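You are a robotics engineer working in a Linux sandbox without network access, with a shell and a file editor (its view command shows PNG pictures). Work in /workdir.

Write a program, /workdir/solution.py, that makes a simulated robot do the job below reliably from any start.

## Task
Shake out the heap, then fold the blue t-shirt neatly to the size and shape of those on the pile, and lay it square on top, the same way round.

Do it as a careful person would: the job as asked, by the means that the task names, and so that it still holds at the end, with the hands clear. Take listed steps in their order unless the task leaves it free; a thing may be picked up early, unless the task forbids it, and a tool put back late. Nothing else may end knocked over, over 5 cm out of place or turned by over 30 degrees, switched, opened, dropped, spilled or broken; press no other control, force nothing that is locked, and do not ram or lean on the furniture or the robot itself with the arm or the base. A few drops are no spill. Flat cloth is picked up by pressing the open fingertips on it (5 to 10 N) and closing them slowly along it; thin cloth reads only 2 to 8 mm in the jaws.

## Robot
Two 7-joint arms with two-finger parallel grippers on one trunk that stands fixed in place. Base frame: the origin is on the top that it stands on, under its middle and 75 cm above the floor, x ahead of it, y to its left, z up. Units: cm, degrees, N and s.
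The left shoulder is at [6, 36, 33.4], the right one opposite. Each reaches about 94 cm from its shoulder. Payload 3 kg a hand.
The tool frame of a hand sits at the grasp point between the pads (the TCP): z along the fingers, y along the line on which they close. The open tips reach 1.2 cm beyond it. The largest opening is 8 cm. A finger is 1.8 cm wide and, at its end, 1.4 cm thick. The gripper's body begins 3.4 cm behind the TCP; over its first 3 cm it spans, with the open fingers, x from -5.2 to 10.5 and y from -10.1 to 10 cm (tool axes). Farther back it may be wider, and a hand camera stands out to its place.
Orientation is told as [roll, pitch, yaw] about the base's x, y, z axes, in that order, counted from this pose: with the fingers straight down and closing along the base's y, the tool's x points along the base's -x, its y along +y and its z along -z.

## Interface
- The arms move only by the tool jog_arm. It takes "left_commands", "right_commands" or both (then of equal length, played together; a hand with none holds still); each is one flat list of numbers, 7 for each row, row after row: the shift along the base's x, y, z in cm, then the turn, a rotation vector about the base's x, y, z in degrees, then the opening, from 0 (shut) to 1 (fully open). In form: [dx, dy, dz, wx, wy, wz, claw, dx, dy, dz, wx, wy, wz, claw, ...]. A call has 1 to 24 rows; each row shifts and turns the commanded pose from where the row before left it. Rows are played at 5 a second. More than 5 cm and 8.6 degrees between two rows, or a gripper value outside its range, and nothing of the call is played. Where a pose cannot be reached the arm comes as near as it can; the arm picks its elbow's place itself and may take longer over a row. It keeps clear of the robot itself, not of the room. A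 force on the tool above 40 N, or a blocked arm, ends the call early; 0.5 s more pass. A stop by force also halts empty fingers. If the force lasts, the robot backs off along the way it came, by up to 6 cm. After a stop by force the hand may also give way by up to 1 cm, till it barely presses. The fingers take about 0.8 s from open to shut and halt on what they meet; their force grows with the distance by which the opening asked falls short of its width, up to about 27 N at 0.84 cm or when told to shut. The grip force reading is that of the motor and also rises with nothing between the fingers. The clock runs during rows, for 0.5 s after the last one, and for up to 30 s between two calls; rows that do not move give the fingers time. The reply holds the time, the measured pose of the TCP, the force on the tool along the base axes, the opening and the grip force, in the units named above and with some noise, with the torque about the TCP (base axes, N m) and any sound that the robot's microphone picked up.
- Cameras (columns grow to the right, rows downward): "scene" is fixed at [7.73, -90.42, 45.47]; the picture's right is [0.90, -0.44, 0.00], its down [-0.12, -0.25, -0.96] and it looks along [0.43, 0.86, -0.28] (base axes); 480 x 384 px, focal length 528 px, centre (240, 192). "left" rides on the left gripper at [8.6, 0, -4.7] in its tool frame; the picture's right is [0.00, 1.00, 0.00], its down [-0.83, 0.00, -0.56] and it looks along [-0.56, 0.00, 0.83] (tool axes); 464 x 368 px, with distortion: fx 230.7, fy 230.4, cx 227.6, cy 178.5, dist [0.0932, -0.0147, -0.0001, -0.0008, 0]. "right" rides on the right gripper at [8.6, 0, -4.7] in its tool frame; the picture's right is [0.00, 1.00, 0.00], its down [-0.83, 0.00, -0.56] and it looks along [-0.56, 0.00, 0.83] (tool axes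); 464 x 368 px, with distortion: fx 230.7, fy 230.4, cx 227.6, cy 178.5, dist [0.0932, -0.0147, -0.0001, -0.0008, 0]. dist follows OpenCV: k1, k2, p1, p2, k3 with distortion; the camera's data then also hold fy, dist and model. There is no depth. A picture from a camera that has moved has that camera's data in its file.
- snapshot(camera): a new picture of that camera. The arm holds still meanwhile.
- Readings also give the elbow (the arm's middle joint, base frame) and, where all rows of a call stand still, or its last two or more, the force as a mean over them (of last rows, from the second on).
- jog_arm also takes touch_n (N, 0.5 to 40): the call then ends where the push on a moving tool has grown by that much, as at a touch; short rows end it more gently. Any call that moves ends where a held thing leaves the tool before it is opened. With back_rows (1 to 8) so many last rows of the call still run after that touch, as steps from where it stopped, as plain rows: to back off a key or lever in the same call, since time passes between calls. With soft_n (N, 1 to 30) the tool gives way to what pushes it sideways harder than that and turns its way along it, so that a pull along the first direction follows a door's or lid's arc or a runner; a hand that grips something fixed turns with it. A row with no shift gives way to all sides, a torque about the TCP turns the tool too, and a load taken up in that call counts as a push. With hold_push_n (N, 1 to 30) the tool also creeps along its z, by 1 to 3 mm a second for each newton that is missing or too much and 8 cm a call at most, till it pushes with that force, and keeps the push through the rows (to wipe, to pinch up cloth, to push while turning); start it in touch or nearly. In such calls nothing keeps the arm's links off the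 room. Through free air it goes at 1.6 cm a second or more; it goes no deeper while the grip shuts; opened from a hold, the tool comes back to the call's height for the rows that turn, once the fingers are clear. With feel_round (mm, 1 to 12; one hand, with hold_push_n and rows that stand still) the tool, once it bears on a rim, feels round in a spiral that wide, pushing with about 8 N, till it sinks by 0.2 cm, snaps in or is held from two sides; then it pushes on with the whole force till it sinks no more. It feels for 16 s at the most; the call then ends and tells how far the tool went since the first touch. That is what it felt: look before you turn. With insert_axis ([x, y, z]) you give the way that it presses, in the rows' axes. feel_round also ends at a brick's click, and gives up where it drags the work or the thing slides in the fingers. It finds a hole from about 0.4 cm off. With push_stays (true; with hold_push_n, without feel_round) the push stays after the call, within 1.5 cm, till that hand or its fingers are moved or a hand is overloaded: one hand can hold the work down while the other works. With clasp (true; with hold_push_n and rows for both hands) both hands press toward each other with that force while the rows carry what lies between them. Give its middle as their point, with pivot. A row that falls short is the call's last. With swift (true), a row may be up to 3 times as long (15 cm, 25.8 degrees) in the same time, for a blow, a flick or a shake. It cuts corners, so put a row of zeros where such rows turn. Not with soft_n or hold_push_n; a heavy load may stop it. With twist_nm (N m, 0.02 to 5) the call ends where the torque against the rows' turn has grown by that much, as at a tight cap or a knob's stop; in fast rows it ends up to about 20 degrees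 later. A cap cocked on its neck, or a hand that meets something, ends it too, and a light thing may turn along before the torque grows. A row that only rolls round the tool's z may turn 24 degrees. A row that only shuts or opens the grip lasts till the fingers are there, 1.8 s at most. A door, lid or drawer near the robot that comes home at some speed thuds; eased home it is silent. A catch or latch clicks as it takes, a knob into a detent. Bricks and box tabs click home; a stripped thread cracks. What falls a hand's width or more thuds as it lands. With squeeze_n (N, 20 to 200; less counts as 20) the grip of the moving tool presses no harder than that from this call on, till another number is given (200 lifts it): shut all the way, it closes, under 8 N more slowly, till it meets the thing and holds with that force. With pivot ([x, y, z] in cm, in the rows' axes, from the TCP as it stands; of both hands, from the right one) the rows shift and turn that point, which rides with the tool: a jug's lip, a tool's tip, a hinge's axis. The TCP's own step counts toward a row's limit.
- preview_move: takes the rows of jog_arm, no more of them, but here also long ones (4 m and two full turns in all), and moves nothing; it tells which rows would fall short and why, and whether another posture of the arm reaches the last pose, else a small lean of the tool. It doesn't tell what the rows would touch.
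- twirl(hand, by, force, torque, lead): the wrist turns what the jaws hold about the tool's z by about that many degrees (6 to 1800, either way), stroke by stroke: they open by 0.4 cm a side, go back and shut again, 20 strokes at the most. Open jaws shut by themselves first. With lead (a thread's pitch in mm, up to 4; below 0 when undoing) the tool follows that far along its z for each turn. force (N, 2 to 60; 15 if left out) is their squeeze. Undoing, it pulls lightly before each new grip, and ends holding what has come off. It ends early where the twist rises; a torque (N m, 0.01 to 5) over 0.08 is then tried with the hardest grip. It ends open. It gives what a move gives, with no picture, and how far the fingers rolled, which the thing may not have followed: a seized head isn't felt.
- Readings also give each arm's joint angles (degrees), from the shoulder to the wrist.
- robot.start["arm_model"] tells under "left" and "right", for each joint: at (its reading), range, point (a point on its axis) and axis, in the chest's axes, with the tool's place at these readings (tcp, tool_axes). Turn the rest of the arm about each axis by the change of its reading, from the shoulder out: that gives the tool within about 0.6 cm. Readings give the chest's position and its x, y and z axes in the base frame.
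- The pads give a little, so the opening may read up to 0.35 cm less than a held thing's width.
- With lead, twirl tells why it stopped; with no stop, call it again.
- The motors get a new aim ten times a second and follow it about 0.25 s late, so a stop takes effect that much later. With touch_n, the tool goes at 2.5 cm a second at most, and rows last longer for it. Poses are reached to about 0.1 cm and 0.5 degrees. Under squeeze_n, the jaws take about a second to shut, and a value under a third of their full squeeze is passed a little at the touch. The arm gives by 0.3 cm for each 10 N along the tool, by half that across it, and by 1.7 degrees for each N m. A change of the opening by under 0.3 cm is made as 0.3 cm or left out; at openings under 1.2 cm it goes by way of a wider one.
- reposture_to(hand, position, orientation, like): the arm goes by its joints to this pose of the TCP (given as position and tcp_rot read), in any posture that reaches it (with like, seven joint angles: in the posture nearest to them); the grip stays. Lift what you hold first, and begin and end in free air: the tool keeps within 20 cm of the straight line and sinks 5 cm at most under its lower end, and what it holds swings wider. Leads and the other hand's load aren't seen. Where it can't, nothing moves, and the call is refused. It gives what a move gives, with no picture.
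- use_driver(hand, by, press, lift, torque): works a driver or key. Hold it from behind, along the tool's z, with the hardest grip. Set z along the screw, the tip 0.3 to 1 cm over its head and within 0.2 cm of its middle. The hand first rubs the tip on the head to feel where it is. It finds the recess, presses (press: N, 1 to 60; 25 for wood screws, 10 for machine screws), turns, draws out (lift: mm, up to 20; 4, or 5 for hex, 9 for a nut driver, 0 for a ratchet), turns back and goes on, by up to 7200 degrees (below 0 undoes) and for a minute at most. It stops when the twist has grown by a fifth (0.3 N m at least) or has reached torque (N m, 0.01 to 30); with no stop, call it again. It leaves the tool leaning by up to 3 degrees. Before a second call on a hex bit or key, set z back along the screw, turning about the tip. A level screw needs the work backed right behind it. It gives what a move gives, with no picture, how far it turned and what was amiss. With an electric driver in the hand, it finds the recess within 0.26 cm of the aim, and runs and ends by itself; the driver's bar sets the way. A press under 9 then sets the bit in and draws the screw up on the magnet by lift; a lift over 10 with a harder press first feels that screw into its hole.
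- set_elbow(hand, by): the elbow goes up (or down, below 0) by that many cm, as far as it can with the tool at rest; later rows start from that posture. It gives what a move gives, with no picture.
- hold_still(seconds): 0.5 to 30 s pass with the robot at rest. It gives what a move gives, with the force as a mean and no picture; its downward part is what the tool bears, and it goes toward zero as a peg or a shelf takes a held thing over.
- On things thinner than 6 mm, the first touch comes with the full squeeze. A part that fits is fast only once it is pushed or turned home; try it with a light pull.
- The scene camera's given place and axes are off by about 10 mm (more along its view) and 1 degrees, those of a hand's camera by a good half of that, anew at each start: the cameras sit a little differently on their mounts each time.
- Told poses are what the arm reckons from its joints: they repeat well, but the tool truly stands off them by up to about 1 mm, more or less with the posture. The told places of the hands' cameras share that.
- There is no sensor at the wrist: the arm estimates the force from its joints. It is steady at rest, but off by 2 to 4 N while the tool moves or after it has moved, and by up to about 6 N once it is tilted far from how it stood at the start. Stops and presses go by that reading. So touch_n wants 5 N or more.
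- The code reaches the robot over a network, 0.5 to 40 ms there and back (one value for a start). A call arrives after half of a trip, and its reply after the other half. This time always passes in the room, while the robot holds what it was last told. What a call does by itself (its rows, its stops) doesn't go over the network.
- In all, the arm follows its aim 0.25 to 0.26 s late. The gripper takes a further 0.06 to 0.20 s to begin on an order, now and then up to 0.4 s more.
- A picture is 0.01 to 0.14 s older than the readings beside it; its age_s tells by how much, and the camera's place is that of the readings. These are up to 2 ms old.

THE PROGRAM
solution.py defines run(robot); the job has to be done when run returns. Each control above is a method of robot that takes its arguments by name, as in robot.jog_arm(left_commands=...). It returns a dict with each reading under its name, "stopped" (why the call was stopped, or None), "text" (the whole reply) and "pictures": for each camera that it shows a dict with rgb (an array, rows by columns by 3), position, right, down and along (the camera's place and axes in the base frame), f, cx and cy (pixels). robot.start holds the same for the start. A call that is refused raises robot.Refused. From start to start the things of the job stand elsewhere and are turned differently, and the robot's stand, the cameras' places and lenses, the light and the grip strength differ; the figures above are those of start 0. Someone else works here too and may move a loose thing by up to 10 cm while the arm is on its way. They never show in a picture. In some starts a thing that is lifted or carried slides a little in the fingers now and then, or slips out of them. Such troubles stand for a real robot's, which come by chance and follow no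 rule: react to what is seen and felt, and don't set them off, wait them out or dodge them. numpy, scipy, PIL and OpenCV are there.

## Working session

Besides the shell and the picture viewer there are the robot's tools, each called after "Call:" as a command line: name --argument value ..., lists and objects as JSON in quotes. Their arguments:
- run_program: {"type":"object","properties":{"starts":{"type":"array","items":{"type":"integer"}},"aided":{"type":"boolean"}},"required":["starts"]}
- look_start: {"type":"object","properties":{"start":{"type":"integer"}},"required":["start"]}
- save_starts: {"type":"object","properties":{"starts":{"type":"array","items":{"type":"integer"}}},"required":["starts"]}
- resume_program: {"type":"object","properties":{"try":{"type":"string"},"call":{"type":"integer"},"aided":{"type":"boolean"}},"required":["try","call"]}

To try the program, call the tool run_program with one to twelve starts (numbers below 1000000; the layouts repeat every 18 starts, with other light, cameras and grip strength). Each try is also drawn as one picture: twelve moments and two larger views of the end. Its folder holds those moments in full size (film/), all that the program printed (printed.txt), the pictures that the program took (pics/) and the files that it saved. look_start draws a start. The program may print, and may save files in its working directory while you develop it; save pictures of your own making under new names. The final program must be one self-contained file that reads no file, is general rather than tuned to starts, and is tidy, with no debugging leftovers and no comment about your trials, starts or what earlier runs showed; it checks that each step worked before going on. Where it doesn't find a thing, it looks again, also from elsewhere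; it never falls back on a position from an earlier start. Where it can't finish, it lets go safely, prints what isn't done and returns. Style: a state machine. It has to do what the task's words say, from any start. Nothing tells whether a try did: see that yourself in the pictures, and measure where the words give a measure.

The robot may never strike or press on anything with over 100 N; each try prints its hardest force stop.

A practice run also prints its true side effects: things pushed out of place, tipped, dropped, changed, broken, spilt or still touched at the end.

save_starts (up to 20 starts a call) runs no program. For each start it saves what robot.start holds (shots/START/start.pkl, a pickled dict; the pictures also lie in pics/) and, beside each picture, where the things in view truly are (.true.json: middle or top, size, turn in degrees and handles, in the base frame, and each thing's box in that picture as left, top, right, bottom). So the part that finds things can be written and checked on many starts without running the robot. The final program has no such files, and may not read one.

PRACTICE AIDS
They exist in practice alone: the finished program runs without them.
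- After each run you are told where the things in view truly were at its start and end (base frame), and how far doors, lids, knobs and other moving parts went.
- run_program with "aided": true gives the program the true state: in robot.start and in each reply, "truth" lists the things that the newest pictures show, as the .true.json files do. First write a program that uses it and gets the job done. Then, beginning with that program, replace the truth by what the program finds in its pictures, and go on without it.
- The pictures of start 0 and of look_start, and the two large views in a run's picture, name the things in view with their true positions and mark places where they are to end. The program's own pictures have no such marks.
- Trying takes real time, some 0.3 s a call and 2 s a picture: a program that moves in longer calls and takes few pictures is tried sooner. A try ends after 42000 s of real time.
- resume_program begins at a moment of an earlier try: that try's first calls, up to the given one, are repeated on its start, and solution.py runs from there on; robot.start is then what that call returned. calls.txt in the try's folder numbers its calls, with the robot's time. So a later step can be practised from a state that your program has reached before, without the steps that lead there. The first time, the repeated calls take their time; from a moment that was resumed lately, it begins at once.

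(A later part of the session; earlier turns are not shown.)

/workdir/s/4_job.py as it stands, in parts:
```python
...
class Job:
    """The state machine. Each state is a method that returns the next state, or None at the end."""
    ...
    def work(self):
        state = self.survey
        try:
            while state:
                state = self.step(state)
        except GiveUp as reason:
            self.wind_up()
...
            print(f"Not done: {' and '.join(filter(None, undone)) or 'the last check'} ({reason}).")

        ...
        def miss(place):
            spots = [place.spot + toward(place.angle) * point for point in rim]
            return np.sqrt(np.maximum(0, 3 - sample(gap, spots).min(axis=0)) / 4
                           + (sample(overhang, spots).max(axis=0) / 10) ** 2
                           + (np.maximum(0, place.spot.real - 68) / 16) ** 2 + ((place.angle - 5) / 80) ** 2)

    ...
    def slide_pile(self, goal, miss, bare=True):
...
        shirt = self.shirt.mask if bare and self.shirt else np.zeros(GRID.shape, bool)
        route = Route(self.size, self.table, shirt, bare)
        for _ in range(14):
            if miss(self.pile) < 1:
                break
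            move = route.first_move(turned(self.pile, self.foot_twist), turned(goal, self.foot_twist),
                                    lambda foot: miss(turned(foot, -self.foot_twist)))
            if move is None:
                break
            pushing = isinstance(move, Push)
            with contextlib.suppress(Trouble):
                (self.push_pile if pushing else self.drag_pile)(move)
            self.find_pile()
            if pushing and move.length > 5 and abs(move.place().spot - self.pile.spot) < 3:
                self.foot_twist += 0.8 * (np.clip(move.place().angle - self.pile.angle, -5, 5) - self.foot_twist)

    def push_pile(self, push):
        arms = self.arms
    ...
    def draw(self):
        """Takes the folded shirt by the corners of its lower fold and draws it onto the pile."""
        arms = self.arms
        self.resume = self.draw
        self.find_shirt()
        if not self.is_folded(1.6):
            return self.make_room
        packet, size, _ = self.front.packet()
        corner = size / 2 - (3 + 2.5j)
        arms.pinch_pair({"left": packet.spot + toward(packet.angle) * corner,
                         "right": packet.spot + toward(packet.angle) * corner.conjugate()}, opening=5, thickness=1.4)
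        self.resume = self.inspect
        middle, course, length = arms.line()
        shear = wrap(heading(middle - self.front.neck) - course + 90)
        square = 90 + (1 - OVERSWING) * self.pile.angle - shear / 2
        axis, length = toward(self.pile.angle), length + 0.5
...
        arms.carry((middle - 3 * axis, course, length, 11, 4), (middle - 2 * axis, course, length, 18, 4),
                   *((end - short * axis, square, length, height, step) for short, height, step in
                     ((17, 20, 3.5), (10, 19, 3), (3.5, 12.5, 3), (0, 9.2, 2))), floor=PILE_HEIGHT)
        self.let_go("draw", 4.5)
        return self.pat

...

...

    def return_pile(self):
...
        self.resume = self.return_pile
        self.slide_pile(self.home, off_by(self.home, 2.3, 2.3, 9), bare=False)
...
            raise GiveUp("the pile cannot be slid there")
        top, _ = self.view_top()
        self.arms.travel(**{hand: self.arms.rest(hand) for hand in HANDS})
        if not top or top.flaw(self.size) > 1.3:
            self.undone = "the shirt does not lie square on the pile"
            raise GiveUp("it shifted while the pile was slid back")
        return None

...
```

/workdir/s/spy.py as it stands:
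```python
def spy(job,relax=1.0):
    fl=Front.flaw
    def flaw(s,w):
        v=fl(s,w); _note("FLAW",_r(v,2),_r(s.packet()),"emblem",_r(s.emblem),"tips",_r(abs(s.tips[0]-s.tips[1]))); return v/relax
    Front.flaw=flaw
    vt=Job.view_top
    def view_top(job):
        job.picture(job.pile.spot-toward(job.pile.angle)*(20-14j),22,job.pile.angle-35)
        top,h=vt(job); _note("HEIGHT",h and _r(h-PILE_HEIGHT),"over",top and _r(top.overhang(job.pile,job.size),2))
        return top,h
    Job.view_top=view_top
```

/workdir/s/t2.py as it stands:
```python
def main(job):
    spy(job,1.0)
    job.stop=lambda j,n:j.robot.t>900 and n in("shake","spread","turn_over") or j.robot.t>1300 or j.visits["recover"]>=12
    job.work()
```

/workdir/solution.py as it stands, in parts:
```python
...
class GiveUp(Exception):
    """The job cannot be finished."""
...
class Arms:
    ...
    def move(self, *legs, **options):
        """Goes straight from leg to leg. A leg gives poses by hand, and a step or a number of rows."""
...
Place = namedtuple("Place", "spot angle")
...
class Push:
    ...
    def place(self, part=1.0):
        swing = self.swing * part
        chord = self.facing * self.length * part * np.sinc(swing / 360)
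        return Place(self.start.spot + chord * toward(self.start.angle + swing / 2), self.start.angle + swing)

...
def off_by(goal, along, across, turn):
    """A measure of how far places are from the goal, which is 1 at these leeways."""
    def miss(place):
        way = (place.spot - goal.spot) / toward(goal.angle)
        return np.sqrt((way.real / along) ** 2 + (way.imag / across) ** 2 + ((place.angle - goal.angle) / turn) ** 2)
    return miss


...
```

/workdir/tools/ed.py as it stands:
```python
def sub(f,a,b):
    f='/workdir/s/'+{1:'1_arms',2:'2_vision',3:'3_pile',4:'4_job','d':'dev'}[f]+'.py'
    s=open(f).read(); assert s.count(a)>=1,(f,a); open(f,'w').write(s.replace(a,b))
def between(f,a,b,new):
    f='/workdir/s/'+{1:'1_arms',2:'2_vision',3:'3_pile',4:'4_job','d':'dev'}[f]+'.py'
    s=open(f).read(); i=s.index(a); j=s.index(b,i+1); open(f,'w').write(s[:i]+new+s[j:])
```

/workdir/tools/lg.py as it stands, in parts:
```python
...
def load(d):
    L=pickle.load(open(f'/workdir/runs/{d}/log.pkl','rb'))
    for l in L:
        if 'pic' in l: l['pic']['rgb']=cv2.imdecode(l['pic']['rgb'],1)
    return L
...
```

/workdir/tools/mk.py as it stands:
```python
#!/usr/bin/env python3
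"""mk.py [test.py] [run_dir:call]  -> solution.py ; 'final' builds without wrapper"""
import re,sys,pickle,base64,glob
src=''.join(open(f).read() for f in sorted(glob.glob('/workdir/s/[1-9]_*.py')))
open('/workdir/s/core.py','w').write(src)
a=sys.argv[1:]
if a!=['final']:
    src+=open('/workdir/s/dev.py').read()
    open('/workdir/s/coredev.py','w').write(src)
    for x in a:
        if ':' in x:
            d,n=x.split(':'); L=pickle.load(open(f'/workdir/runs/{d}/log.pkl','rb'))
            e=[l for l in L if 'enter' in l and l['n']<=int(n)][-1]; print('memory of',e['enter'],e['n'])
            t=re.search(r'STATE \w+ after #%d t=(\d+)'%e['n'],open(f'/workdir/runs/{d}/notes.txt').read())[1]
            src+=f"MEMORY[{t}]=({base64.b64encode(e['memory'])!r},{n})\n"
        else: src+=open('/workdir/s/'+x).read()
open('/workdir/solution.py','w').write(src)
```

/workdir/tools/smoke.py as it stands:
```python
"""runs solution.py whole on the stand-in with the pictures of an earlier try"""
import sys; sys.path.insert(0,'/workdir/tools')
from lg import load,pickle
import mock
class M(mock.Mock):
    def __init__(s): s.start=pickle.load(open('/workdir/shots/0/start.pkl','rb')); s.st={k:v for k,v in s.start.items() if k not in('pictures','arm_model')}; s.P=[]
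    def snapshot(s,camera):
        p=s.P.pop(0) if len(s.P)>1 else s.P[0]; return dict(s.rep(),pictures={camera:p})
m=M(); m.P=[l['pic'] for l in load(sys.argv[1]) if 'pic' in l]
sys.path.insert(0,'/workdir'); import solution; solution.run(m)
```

```bash
cd /workdir; cat > /tmp/e4.py <<'E'
import sys; sys.path.insert(0,'/workdir/tools')
from ed import *
sub(4,'''            astray = self.home and abs(self.pile.spot - self.home.spot) > 2.3
            undone = [self.undone, astray and "the pile is not back in its place"]
''','''            undone = [self.undone, self.pile_astray() and "the pile is not back in its place"]
''')
sub(4,'''"""Slides the pile toward the goal until its miss is under 1; tells whether that was reached."""''',
      '''"""Slides the pile toward the goal until its miss is under 1 or no move would lessen it."""''')
sub(4,'''                self.foot_twist += 0.8 * (np.clip(move.place().angle - self.pile.angle, -5, 5) - self.foot_twist)
        return miss(self.pile) < 1
''','''                self.foot_twist += 0.8 * (np.clip(move.place().angle - self.pile.angle, -5, 5) - self.foot_twist)
''')
sub(4,'''    def return_pile(self):
        self.resume = self.return_pile
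        if not self.slide_pile(self.home, off_by(self.home, 2.3, 2.3, 9), bare=False):
            raise GiveUp("the pile cannot be slid there")
''','''    def pile_astray(self):
        return self.home is not None and off_by(self.home, 3.5, 3.5, 20)(self.pile) > 1

    def return_pile(self):
        """Slides the pile back to its place and checks the shirt on it once more."""
        self.resume = self.return_pile
        self.slide_pile(self.home, off_by(self.home, 2.3, 2.3, 9), bare=False)
        if self.pile_astray():
            raise GiveUp("the pile cannot be slid there")
''')
sub(4,"(corner.real - 1)","(corner.real - 0.8)")
E
python3 /tmp/e4.py; grep -n "slide_pile(" s/4_job.py; python3 tools/mk.py spy.py t2.py; cd /tmp; timeout 500 python3 /workdir/tools/smoke.py 034_start157 2>&1 | tail -5; cd /workdir; python3 tools/mk.py final; diff s/final_043.txt solution.py; awk 'length>120' solution.py; cd /tmp; python3 - <<'E'
import sys,types,pickle; sys.dont_write_bytecode=True; sys.path.insert(0,'/workdir')
import solution as S
R=types.SimpleNamespace(start=pickle.load(open('/workdir/shots/0/start.pkl','rb')))
def fail(): raise S.GiveUp('why')
for home,pile,undone in ((None,None,True),(S.Place(79.7+50.9j,-13.9),S.Place(81+49.1j,-9.9),False),(S.Place(79.7+50.9j,-13.9),S.Place(75+0j,0),True),(S.Place(79.7+50.9j,-13.9),S.Place(75+0j,0),False)):
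    j=S.Job(R); j.home,j.pile=home,pile; j.wind_up=lambda:None; j.survey=fail
    if not undone: j.undone=None
    print(bool(j.pile_astray()),end=' '); j.work()
E
```

```text
155:            self.slide_pile(Place(complex(min(self.pile.spot.real, 70), 52), 0.0), miss)
370:    def slide_pile(self, goal, miss, bare=True):
429:        self.slide_pile(berth, miss)
517:        self.slide_pile(self.home, off_by(self.home, 2.3, 2.3, 9), bare=False)
t=267 loosen shake spread spread lay_flat fold_side fold_side fold_bottom draw
880,881c880
<             astray = self.home and abs(self.pile.spot - self.home.spot) > 2.3
<             undone = [self.undone, astray and "the pile is not back in its place"]
---
>             undone = [self.undone, self.pile_astray() and "the pile is not back in its place"]
1214c1213
<         """Slides the pile toward the goal until its miss is under 1; tells whether that was reached."""
---
>         """Slides the pile toward the goal until its miss is under 1 or no move would lessen it."""
1230d1228
<         return miss(self.pile) < 1
1292c1290
<         end = self.pile.spot + axis * (corner.real - 1)
---
>         end = self.pile.spot + axis * (corner.real - 0.8)
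1354a1353,1355
>     def pile_astray(self):
>         return self.home is not None and off_by(self.home, 3.5, 3.5, 20)(self.pile) > 1
> 
1355a1357
>         """Slides the pile back to its place and checks the shirt on it once more."""
1357c1359,1360
<         if not self.slide_pile(self.home, off_by(self.home, 2.3, 2.3, 9), bare=False):
---
>         self.slide_pile(self.home, off_by(self.home, 2.3, 2.3, 9), bare=False)
>         if self.pile_astray():
False Not done: the shirt does not lie folded on the pile (why).
False Not done: the last check (why).
True Not done: the shirt does not lie folded on the pile and the pile is not back in its place (why).
True Not done: the pile is not back in its place (why).
```

Call:
run_program --starts '[246,247,248,249,250,251,255,256,257,259,260,262]'

```text
start 246: the program ran to its end; ended at 799 s after 446 calls; force stops 1, the hardest at 46 N; side effects: none; picture: runs/046_start246/film.png
truly, at the start (base frame, cm): blue t-shirt middle [41.3, -27.6, 3.8], its own corners (two of the hem, then the upper outer ends) [[31.9, -27.3, -0.1], [42.6, -25.8, -0.4], [31.8, -39.2, 0.6], [35.2, -20.8, -0.4]], the middle of its top edge [51.8, -32.1, -0.1], 12% lying open
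truly, at the end (base frame, cm): blue t-shirt middle [84.0, 36.7, 4.8], its own corners (two of the hem, then the upper outer ends) [[71.6, 37.2, 4.7], [73.3, 39.6, 4.5], [77.2, 43.2, 3.9], [75.1, 30.7, 4.4]], the middle of its top edge [65.6, 38.9, 3.6], 28% lying open
The step 'spread' went wrong (stopped in row 1 (right hand): the held thing left the tool; the commanded pose is now the measured one); looking again.

start 247: the program ran to its end; ended at 508 s after 288 calls; force stops 0; side effects: none; picture: runs/046_start247/film.png
truly, at the start (base frame, cm): blue t-shirt middle [50.8, -18.2, 3.8], its own corners (two of the hem, then the upper outer ends) [[60.0, -16.0, -0.1], [50.0, -20.3, -0.4], [56.8, -4.6, 0.6], [58.5, -23.1, -0.5]], the middle of its top edge [39.5, -16.7, -0.1], 12% lying open
truly, at the end (base frame, cm): blue t-shirt middle [69.0, 62.0, 4.5], its own corners (two of the hem, then the upper outer ends) [[55.3, 57.9, 3.8], [57.7, 65.3, 4.2], [60.3, 65.9, 4.2], [61.5, 61.9, 3.9]], the middle of its top edge [50.0, 62.9, 3.5], 30% lying open
The step 'shake' went wrong (stopped in row 13 (right hand): the held thing left the tool; the commanded pose is now the measured one); looking again.

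start 248: the program ran to its end; ended at 415 s after 247 calls; force stops 0; side effects: none; picture: runs/046_start248/film.png
truly, at the start (base frame, cm): blue t-shirt middle [51.2, -16.8, 4.6], its own corners (two of the hem, then the upper outer ends) [[60.0, -19.2, -0.6], [57.2, -17.9, -0.6], [59.0, -10.4, 1.8], [58.1, -11.4, -0.7]], the middle of its top edge [48.1, -16.3, 7.9], 10% lying open
truly, at the end (base frame, cm): blue t-shirt middle [65.0, 56.1, 4.4], its own corners (two of the hem, then the upper outer ends) [[53.9, 53.4, 4.0], [52.6, 58.3, 4.1], [56.6, 59.8, 4.0], [59.5, 49.9, 4.0]], the middle of its top edge [46.9, 51.4, 3.3], 29% lying open

start 249: the program ran to its end; ended at 457 s after 268 calls; force stops 0; side effects: none; picture: runs/046_start249/film.png
truly, at the start (base frame, cm): blue t-shirt middle [43.8, -24.6, 3.4], its own corners (two of the hem, then the upper outer ends) [[34.3, -25.0, -0.5], [45.0, -22.7, -0.8], [35.2, -36.8, 0.2], [37.1, -18.3, -0.9]], the middle of its top edge [54.6, -28.3, -0.5], 12% lying open
truly, at the end (base frame, cm): blue t-shirt middle [75.0, 40.8, 4.1], its own corners (two of the hem, then the upper outer ends) [[62.4, 40.4, 4.9], [62.4, 47.4, 3.8], [66.4, 46.6, 4.2], [65.5, 34.0, 4.1]], the middle of its top edge [57.0, 43.5, 3.1], 29% lying open

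start 250: the program ran to its end; ended at 455 s after 280 calls; force stops 0; side effects: none; picture: runs/046_start250/film.png
truly, at the start (base frame, cm): blue t-shirt middle [48.9, -17.1, 5.0], its own corners (two of the hem, then the upper outer ends) [[57.8, -19.5, -0.2], [55.0, -18.1, -0.3], [56.7, -10.7, 2.2], [55.8, -11.6, -0.3]], the middle of its top edge [45.8, -16.6, 8.3], 10% lying open
truly, at the end (base frame, cm): blue t-shirt middle [54.3, 56.4, 4.7], its own corners (two of the hem, then the upper outer ends) [[42.3, 55.4, 4.2], [41.9, 61.8, 4.1], [45.9, 59.3, 4.1], [45.0, 49.6, 4.4]], the middle of its top edge [35.6, 56.5, 3.7], 29% lying open; folded blue t-shirt middle [51.9, 57.0, 2.5], turned 86.0 degrees; folded blue t-shirt middle [51.6, 57.2, 0.5], turned 85.0 degrees

start 251: the program ran to its end; ended at 480 s after 288 calls; force stops 0; side effects: none; picture: runs/046_start251/film.png
truly, at the start (base frame, cm): blue t-shirt middle [51.0, -20.7, 5.2], its own corners (two of the hem, then the upper outer ends) [[43.5, -15.4, 0.0], [45.7, -17.6, 0.0], [41.5, -24.1, 2.4], [42.7, -23.5, -0.1]], the middle of its top edge [53.8, -22.1, 8.6], 10% lying open
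truly, at the end (base frame, cm): blue t-shirt middle [81.2, 49.2, 5.0], its own corners (two of the hem, then the upper outer ends) [[68.3, 50.2, 4.5], [72.4, 56.4, 5.2], [74.8, 54.7, 5.1], [73.2, 44.7, 4.6]], the middle of its top edge [63.4, 53.4, 3.9], 30% lying open

start 255: the program ran to its end; ended at 587 s after 350 calls; force stops 0; side effects: none; picture: runs/046_start255/film.png
truly, at the start (base frame, cm): blue t-shirt middle [53.1, -15.0, 3.4], its own corners (two of the hem, then the upper outer ends) [[62.0, -11.9, -0.5], [52.5, -17.1, -0.8], [57.7, -0.8, 0.2], [61.3, -19.1, -0.9]], the middle of its top edge [41.7, -14.6, -0.5], 12% lying open
truly, at the end (base frame, cm): blue t-shirt middle [55.1, 52.6, 4.1], its own corners (two of the hem, then the upper outer ends) [[42.9, 45.9, 4.8], [43.0, 52.3, 3.7], [46.4, 57.0, 3.9], [48.9, 44.4, 4.0]], the middle of its top edge [37.3, 48.8, 3.1], 28% lying open; folded blue t-shirt middle [54.0, 52.5, 2.0], turned 100.0 degrees; folded blue t-shirt middle [53.2, 53.3, -0.1], turned 98.0 degrees
The step 'shake' went wrong (stopped in row 14 (right hand): the held thing left the tool; the commanded pose is now the measured one); looking again.

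start 256: the program ran to its end; ended at 433 s after 257 calls; force stops 0; side effects: none; picture: runs/046_start256/film.png
truly, at the start (base frame, cm): blue t-shirt middle [50.7, -16.8, 4.6], its own corners (two of the hem, then the upper outer ends) [[59.6, -19.4, -0.6], [56.8, -18.0, -0.6], [58.7, -10.6, 1.8], [57.8, -11.5, -0.7]], the middle of its top edge [47.7, -16.3, 8.0], 10% lying open
truly, at the end (base frame, cm): blue t-shirt middle [58.4, 54.2, 4.6], its own corners (two of the hem, then the upper outer ends) [[47.0, 47.3, 3.9], [49.1, 52.4, 3.5], [49.7, 57.5, 4.7], [52.6, 46.3, 4.0]], the middle of its top edge [41.5, 47.5, 3.3], 28% lying open; folded blue t-shirt middle [57.3, 53.2, 2.2], turned 113.0 degrees

start 257: the program ran to its end; ended at 396 s after 233 calls; force stops 0; side effects: none; picture: runs/046_start257/film.png
truly, at the start (base frame, cm): blue t-shirt middle [49.3, -17.3, 4.6], its own corners (two of the hem, then the upper outer ends) [[58.1, -20.0, -0.6], [55.3, -18.6, -0.6], [57.4, -11.2, 1.8], [56.4, -12.1, -0.6]], the middle of its top edge [46.3, -16.7, 8.0], 10% lying open
truly, at the end (base frame, cm): blue t-shirt middle [66.7, 61.4, 4.4], its own corners (two of the hem, then the upper outer ends) [[53.9, 59.0, 4.2], [55.3, 64.6, 4.1], [59.2, 69.8, 4.1], [57.9, 58.8, 4.1]], the middle of its top edge [47.9, 62.4, 3.4], 29% lying open

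start 259: the program ran to its end; ended at 441 s after 263 calls; force stops 1, the hardest at 44 N; side effects: none; picture: runs/046_start259/film.png
truly, at the start (base frame, cm): blue t-shirt middle [49.0, -18.4, 5.3], its own corners (two of the hem, then the upper outer ends) [[57.6, -21.6, 0.1], [54.9, -20.0, 0.1], [57.3, -12.8, 2.5], [56.3, -13.6, 0.1]], the middle of its top edge [45.9, -17.7, 8.7], 10% lying open
truly, at the end (base frame, cm): blue t-shirt middle [64.4, 58.0, 5.0], its own corners (two of the hem, then the upper outer ends) [[56.4, 53.3, 5.3], [52.9, 61.9, 5.0], [56.6, 63.9, 4.7], [56.9, 57.8, 4.8]], the middle of its top edge [45.9, 59.8, 4.2], 30% lying open

start 260: the program ran to its end; ended at 430 s after 259 calls; force stops 0; side effects: none; picture: runs/046_start260/film.png
truly, at the start (base frame, cm): blue t-shirt middle [44.4, -24.8, 4.9], its own corners (two of the hem, then the upper outer ends) [[52.6, -28.8, -0.3], [50.1, -26.9, -0.3], [53.2, -19.9, 2.1], [52.1, -20.7, -0.4]], the middle of its top edge [41.4, -23.8, 8.3], 10% lying open
truly, at the end (base frame, cm): blue t-shirt middle [70.1, 43.1, 4.7], its own corners (two of the hem, then the upper outer ends) [[58.0, 42.5, 4.8], [58.3, 46.6, 5.1], [62.6, 45.7, 4.2], [64.6, 38.9, 4.5]], the middle of its top edge [52.2, 44.3, 3.6], 29% lying open

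start 262: the program ran to its end; ended at 408 s after 243 calls; force stops 1, the hardest at 40 N; side effects: none; picture: runs/046_start262/film.png
truly, at the start (base frame, cm): blue t-shirt middle [46.4, -23.6, 5.4], its own corners (two of the hem, then the upper outer ends) [[54.8, -27.4, 0.2], [52.2, -25.6, 0.2], [55.1, -18.6, 2.6], [54.0, -19.3, 0.1]], the middle of its top edge [43.4, -22.7, 8.7], 10% lying open
truly, at the end (base frame, cm): blue t-shirt middle [72.1, 46.6, 5.1], its own corners (two of the hem, then the upper outer ends) [[60.4, 46.3, 4.9], [63.2, 51.9, 4.8], [66.7, 54.0, 5.6], [64.2, 42.0, 4.8]], the middle of its top edge [53.6, 50.8, 4.1], 30% lying open
```

```bash
cp /workdir/solution.py /workdir/s/final_046.txt; echo "246:-0.4,247:-0.5,248:-0.7,249:-0.9,250:-0.3,251:-0.1,255:-0.9,256:-0.7,257:-0.6,259:0.1,260:-0.4,262:0.1" > /tmp/z46; cd /tmp; (timeout 500 python3 /workdir/tools/over.py 046 $(cat z46) > o46.txt 2>&1 &); sleep 3; timeout 500 python3 /workdir/tools/fin.py 046 $(cat z46); sleep 3; cat o46.txt
```

```text
246 inspections 2 size (37.1, 28.3) shirt (37.0, 27.0) stray 1.4 ledge 0.3 flaw 0.96 height 4.5 vs home [(0.0, 0.3), -1.0] collar (-18.5, 0.0)
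247 inspections 2 size (37.2, 28.7) shirt (37.6, 27.9) stray 0.8 ledge 0.3 flaw 0.77 height 2.9 vs home [(-0.1, -0.6), -2.6] collar (-18.8, -1.5)
248 inspections 2 size (37.1, 28.6) shirt (37.6, 27.3) stray 1.0 ledge 0.9 flaw 0.72 height 3.0 vs home [(0.2, -0.2), 1.2] collar (-18.8, -1.2)
249 inspections 2 size (37.5, 28.7) shirt (36.7, 27.8) stray 0.9 ledge 0.3 flaw 0.57 height 2.4 vs home [(0.6, -0.1), -1.7] collar (-18.4, 0.2)
250 inspections 2 size (37.5, 29.3) shirt (38.8, 28.2) stray 1.0 ledge 0.9 flaw 0.82 height 3.5 vs home [(1.1, -1.6), 2.1] collar (-19.4, -0.7)
251 inspections 2 size (37.5, 29.1) shirt (37.6, 28.7) stray 1.1 ledge 0.6 flaw 0.75 height 3.6 vs home [(0.5, -1.3), -0.4] collar (-18.8, -0.4)
255 inspections 2 size (37.4, 29.2) shirt (37.3, 27.9) stray 1.2 ledge 0.3 flaw 0.77 height 3.0 vs home [(1.3, -1.3), -1.0] collar (-18.7, -0.4)
256 inspections 2 size (37.4, 28.9) shirt (36.7, 27.7) stray 0.6 ledge 0.3 flaw 0.57 height 3.9 vs home [(0.3, 0.0), -2.1] collar (-18.4, 0.2)
257 inspections 2 size (37.0, 28.1) shirt (36.7, 26.7) stray 0.9 ledge 0.6 flaw 0.61 height 3.1 vs home [(0.5, 0.7), -2.7] collar (-18.4, -0.9)
259 inspections 2 size (37.7, 29.3) shirt (37.9, 29.0) stray 1.2 ledge 0.3 flaw 0.78 height 3.1 vs home [(1.3, -1.0), -0.7] collar (-19.0, -0.0)
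260 inspections 2 size (37.2, 28.9) shirt (36.4, 28.1) stray 1.0 ledge 0.6 flaw 0.65 height 2.9 vs home [(0.9, -1.0), 0.5] collar (-18.2, 0.3)
262 inspections 2 size (37.5, 28.9) shirt (38.5, 27.9) stray 1.2 ledge 0.3 flaw 0.77 height 3.1 vs home [(1.6, -0.2), -0.2] collar (-19.3, -0.2)
046 246 near  -0.7 far   0.5 farmid   0.5 left   0.8 right  -0.7 | emblem   0.2   0.6 turn  -6.4 | packet 36.1 26.7
046 247 near   0.1 far   1.2 farmid   0.9 left   0.1 right   0.4 | emblem   0.4  -0.7 turn   4.9 | packet 37.3 27.0
046 248 near  -0.0 far   1.0 farmid   0.6 left  -0.7 right   0.6 | emblem   0.0  -1.1 turn   4.3 | packet 37.0 26.7
046 249 near  -0.8 far   0.6 farmid   0.5 left   0.9 right  -0.5 | emblem   0.8   0.1 turn   0.9 | packet 37.3 27.7
046 250 near   0.6 far   1.3 farmid   1.2 left   0.3 right   0.6 | emblem   0.1  -0.0 turn   5.3 | packet 36.7 27.6
046 251 near   0.2 far   0.6 farmid   0.6 left   0.7 right   1.0 | emblem  -0.0   0.4 turn   3.4 | packet 37.6 28.4
046 255 near   0.3 far   0.1 farmid   0.1 left   0.4 right   0.7 | emblem   0.4   0.3 turn   1.9 | packet 37.0 28.2
046 256 near   0.0 far  -0.3 farmid  -0.3 left   0.5 right  -0.9 | emblem   0.1   1.6 turn   0.3 | packet 36.4 27.2
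046 257 near  -0.6 far   0.4 farmid   0.4 left  -0.7 right  -0.5 | emblem   0.2  -0.3 turn  -0.2 | packet 36.4 26.4
046 259 near  -0.1 far   0.8 farmid   0.8 left   1.0 right   1.0 | emblem   0.2   0.3 turn   1.7 | packet 37.0 28.7
046 260 near  -0.1 far   0.1 farmid  -0.5 left  -0.3 right   0.9 | emblem   0.2   0.0 turn   4.8 | packet 36.1 27.6
046 262 near   0.1 far   1.3 farmid   1.3 left   0.3 right   0.0 | emblem  -0.1   0.3 turn   1.1 | packet 37.3 27.7
mean [-0.09, 0.63, 0.5, 0.28, 0.22, 0.21, 0.13, 1.83, 36.9, 27.49]
sd [0.4, 0.49, 0.51, 0.55, 0.67, 0.24, 0.64, 3.1, 0.48, 0.68]
```

View /workdir/view/a.png

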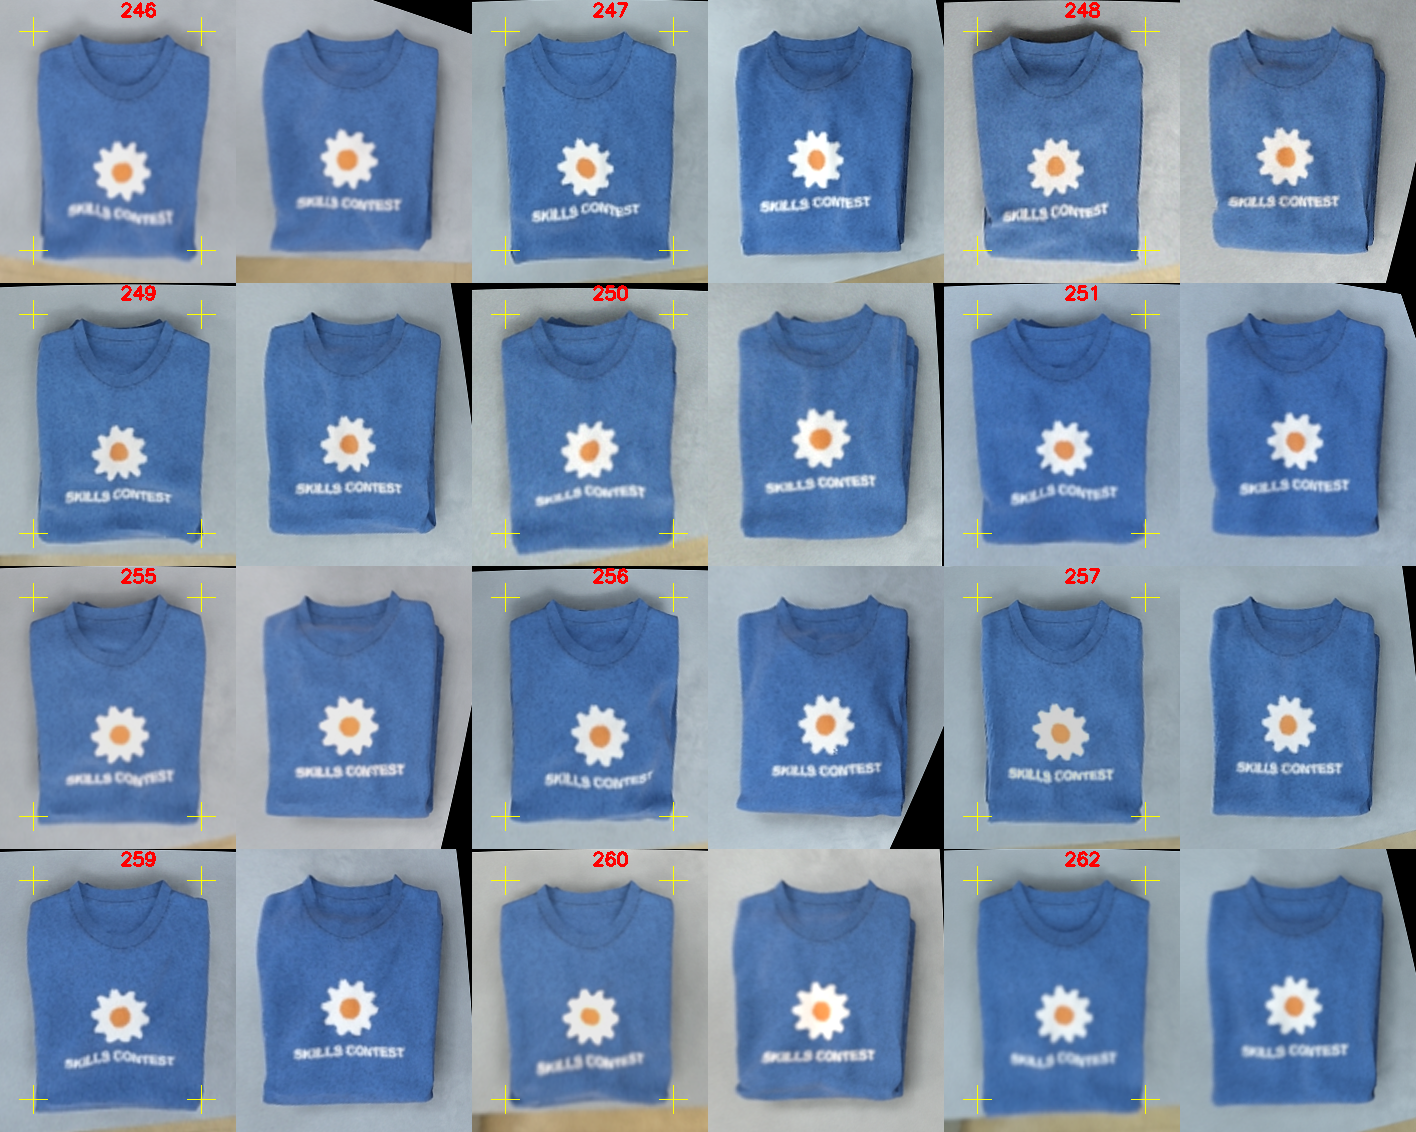

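```bash
cd /workdir; cmp solution.py runs/046_start262/solution.py && echo "solution.py is the file that ran"; grep -c -E "open\(|pickle|truth" solution.py; cat runs/046_*/printed.txt | grep -c "Not done"; python3 -m py_compile solution.py && echo compiles
```

```text
solution.py is the file that ran
0
0
compiles
```

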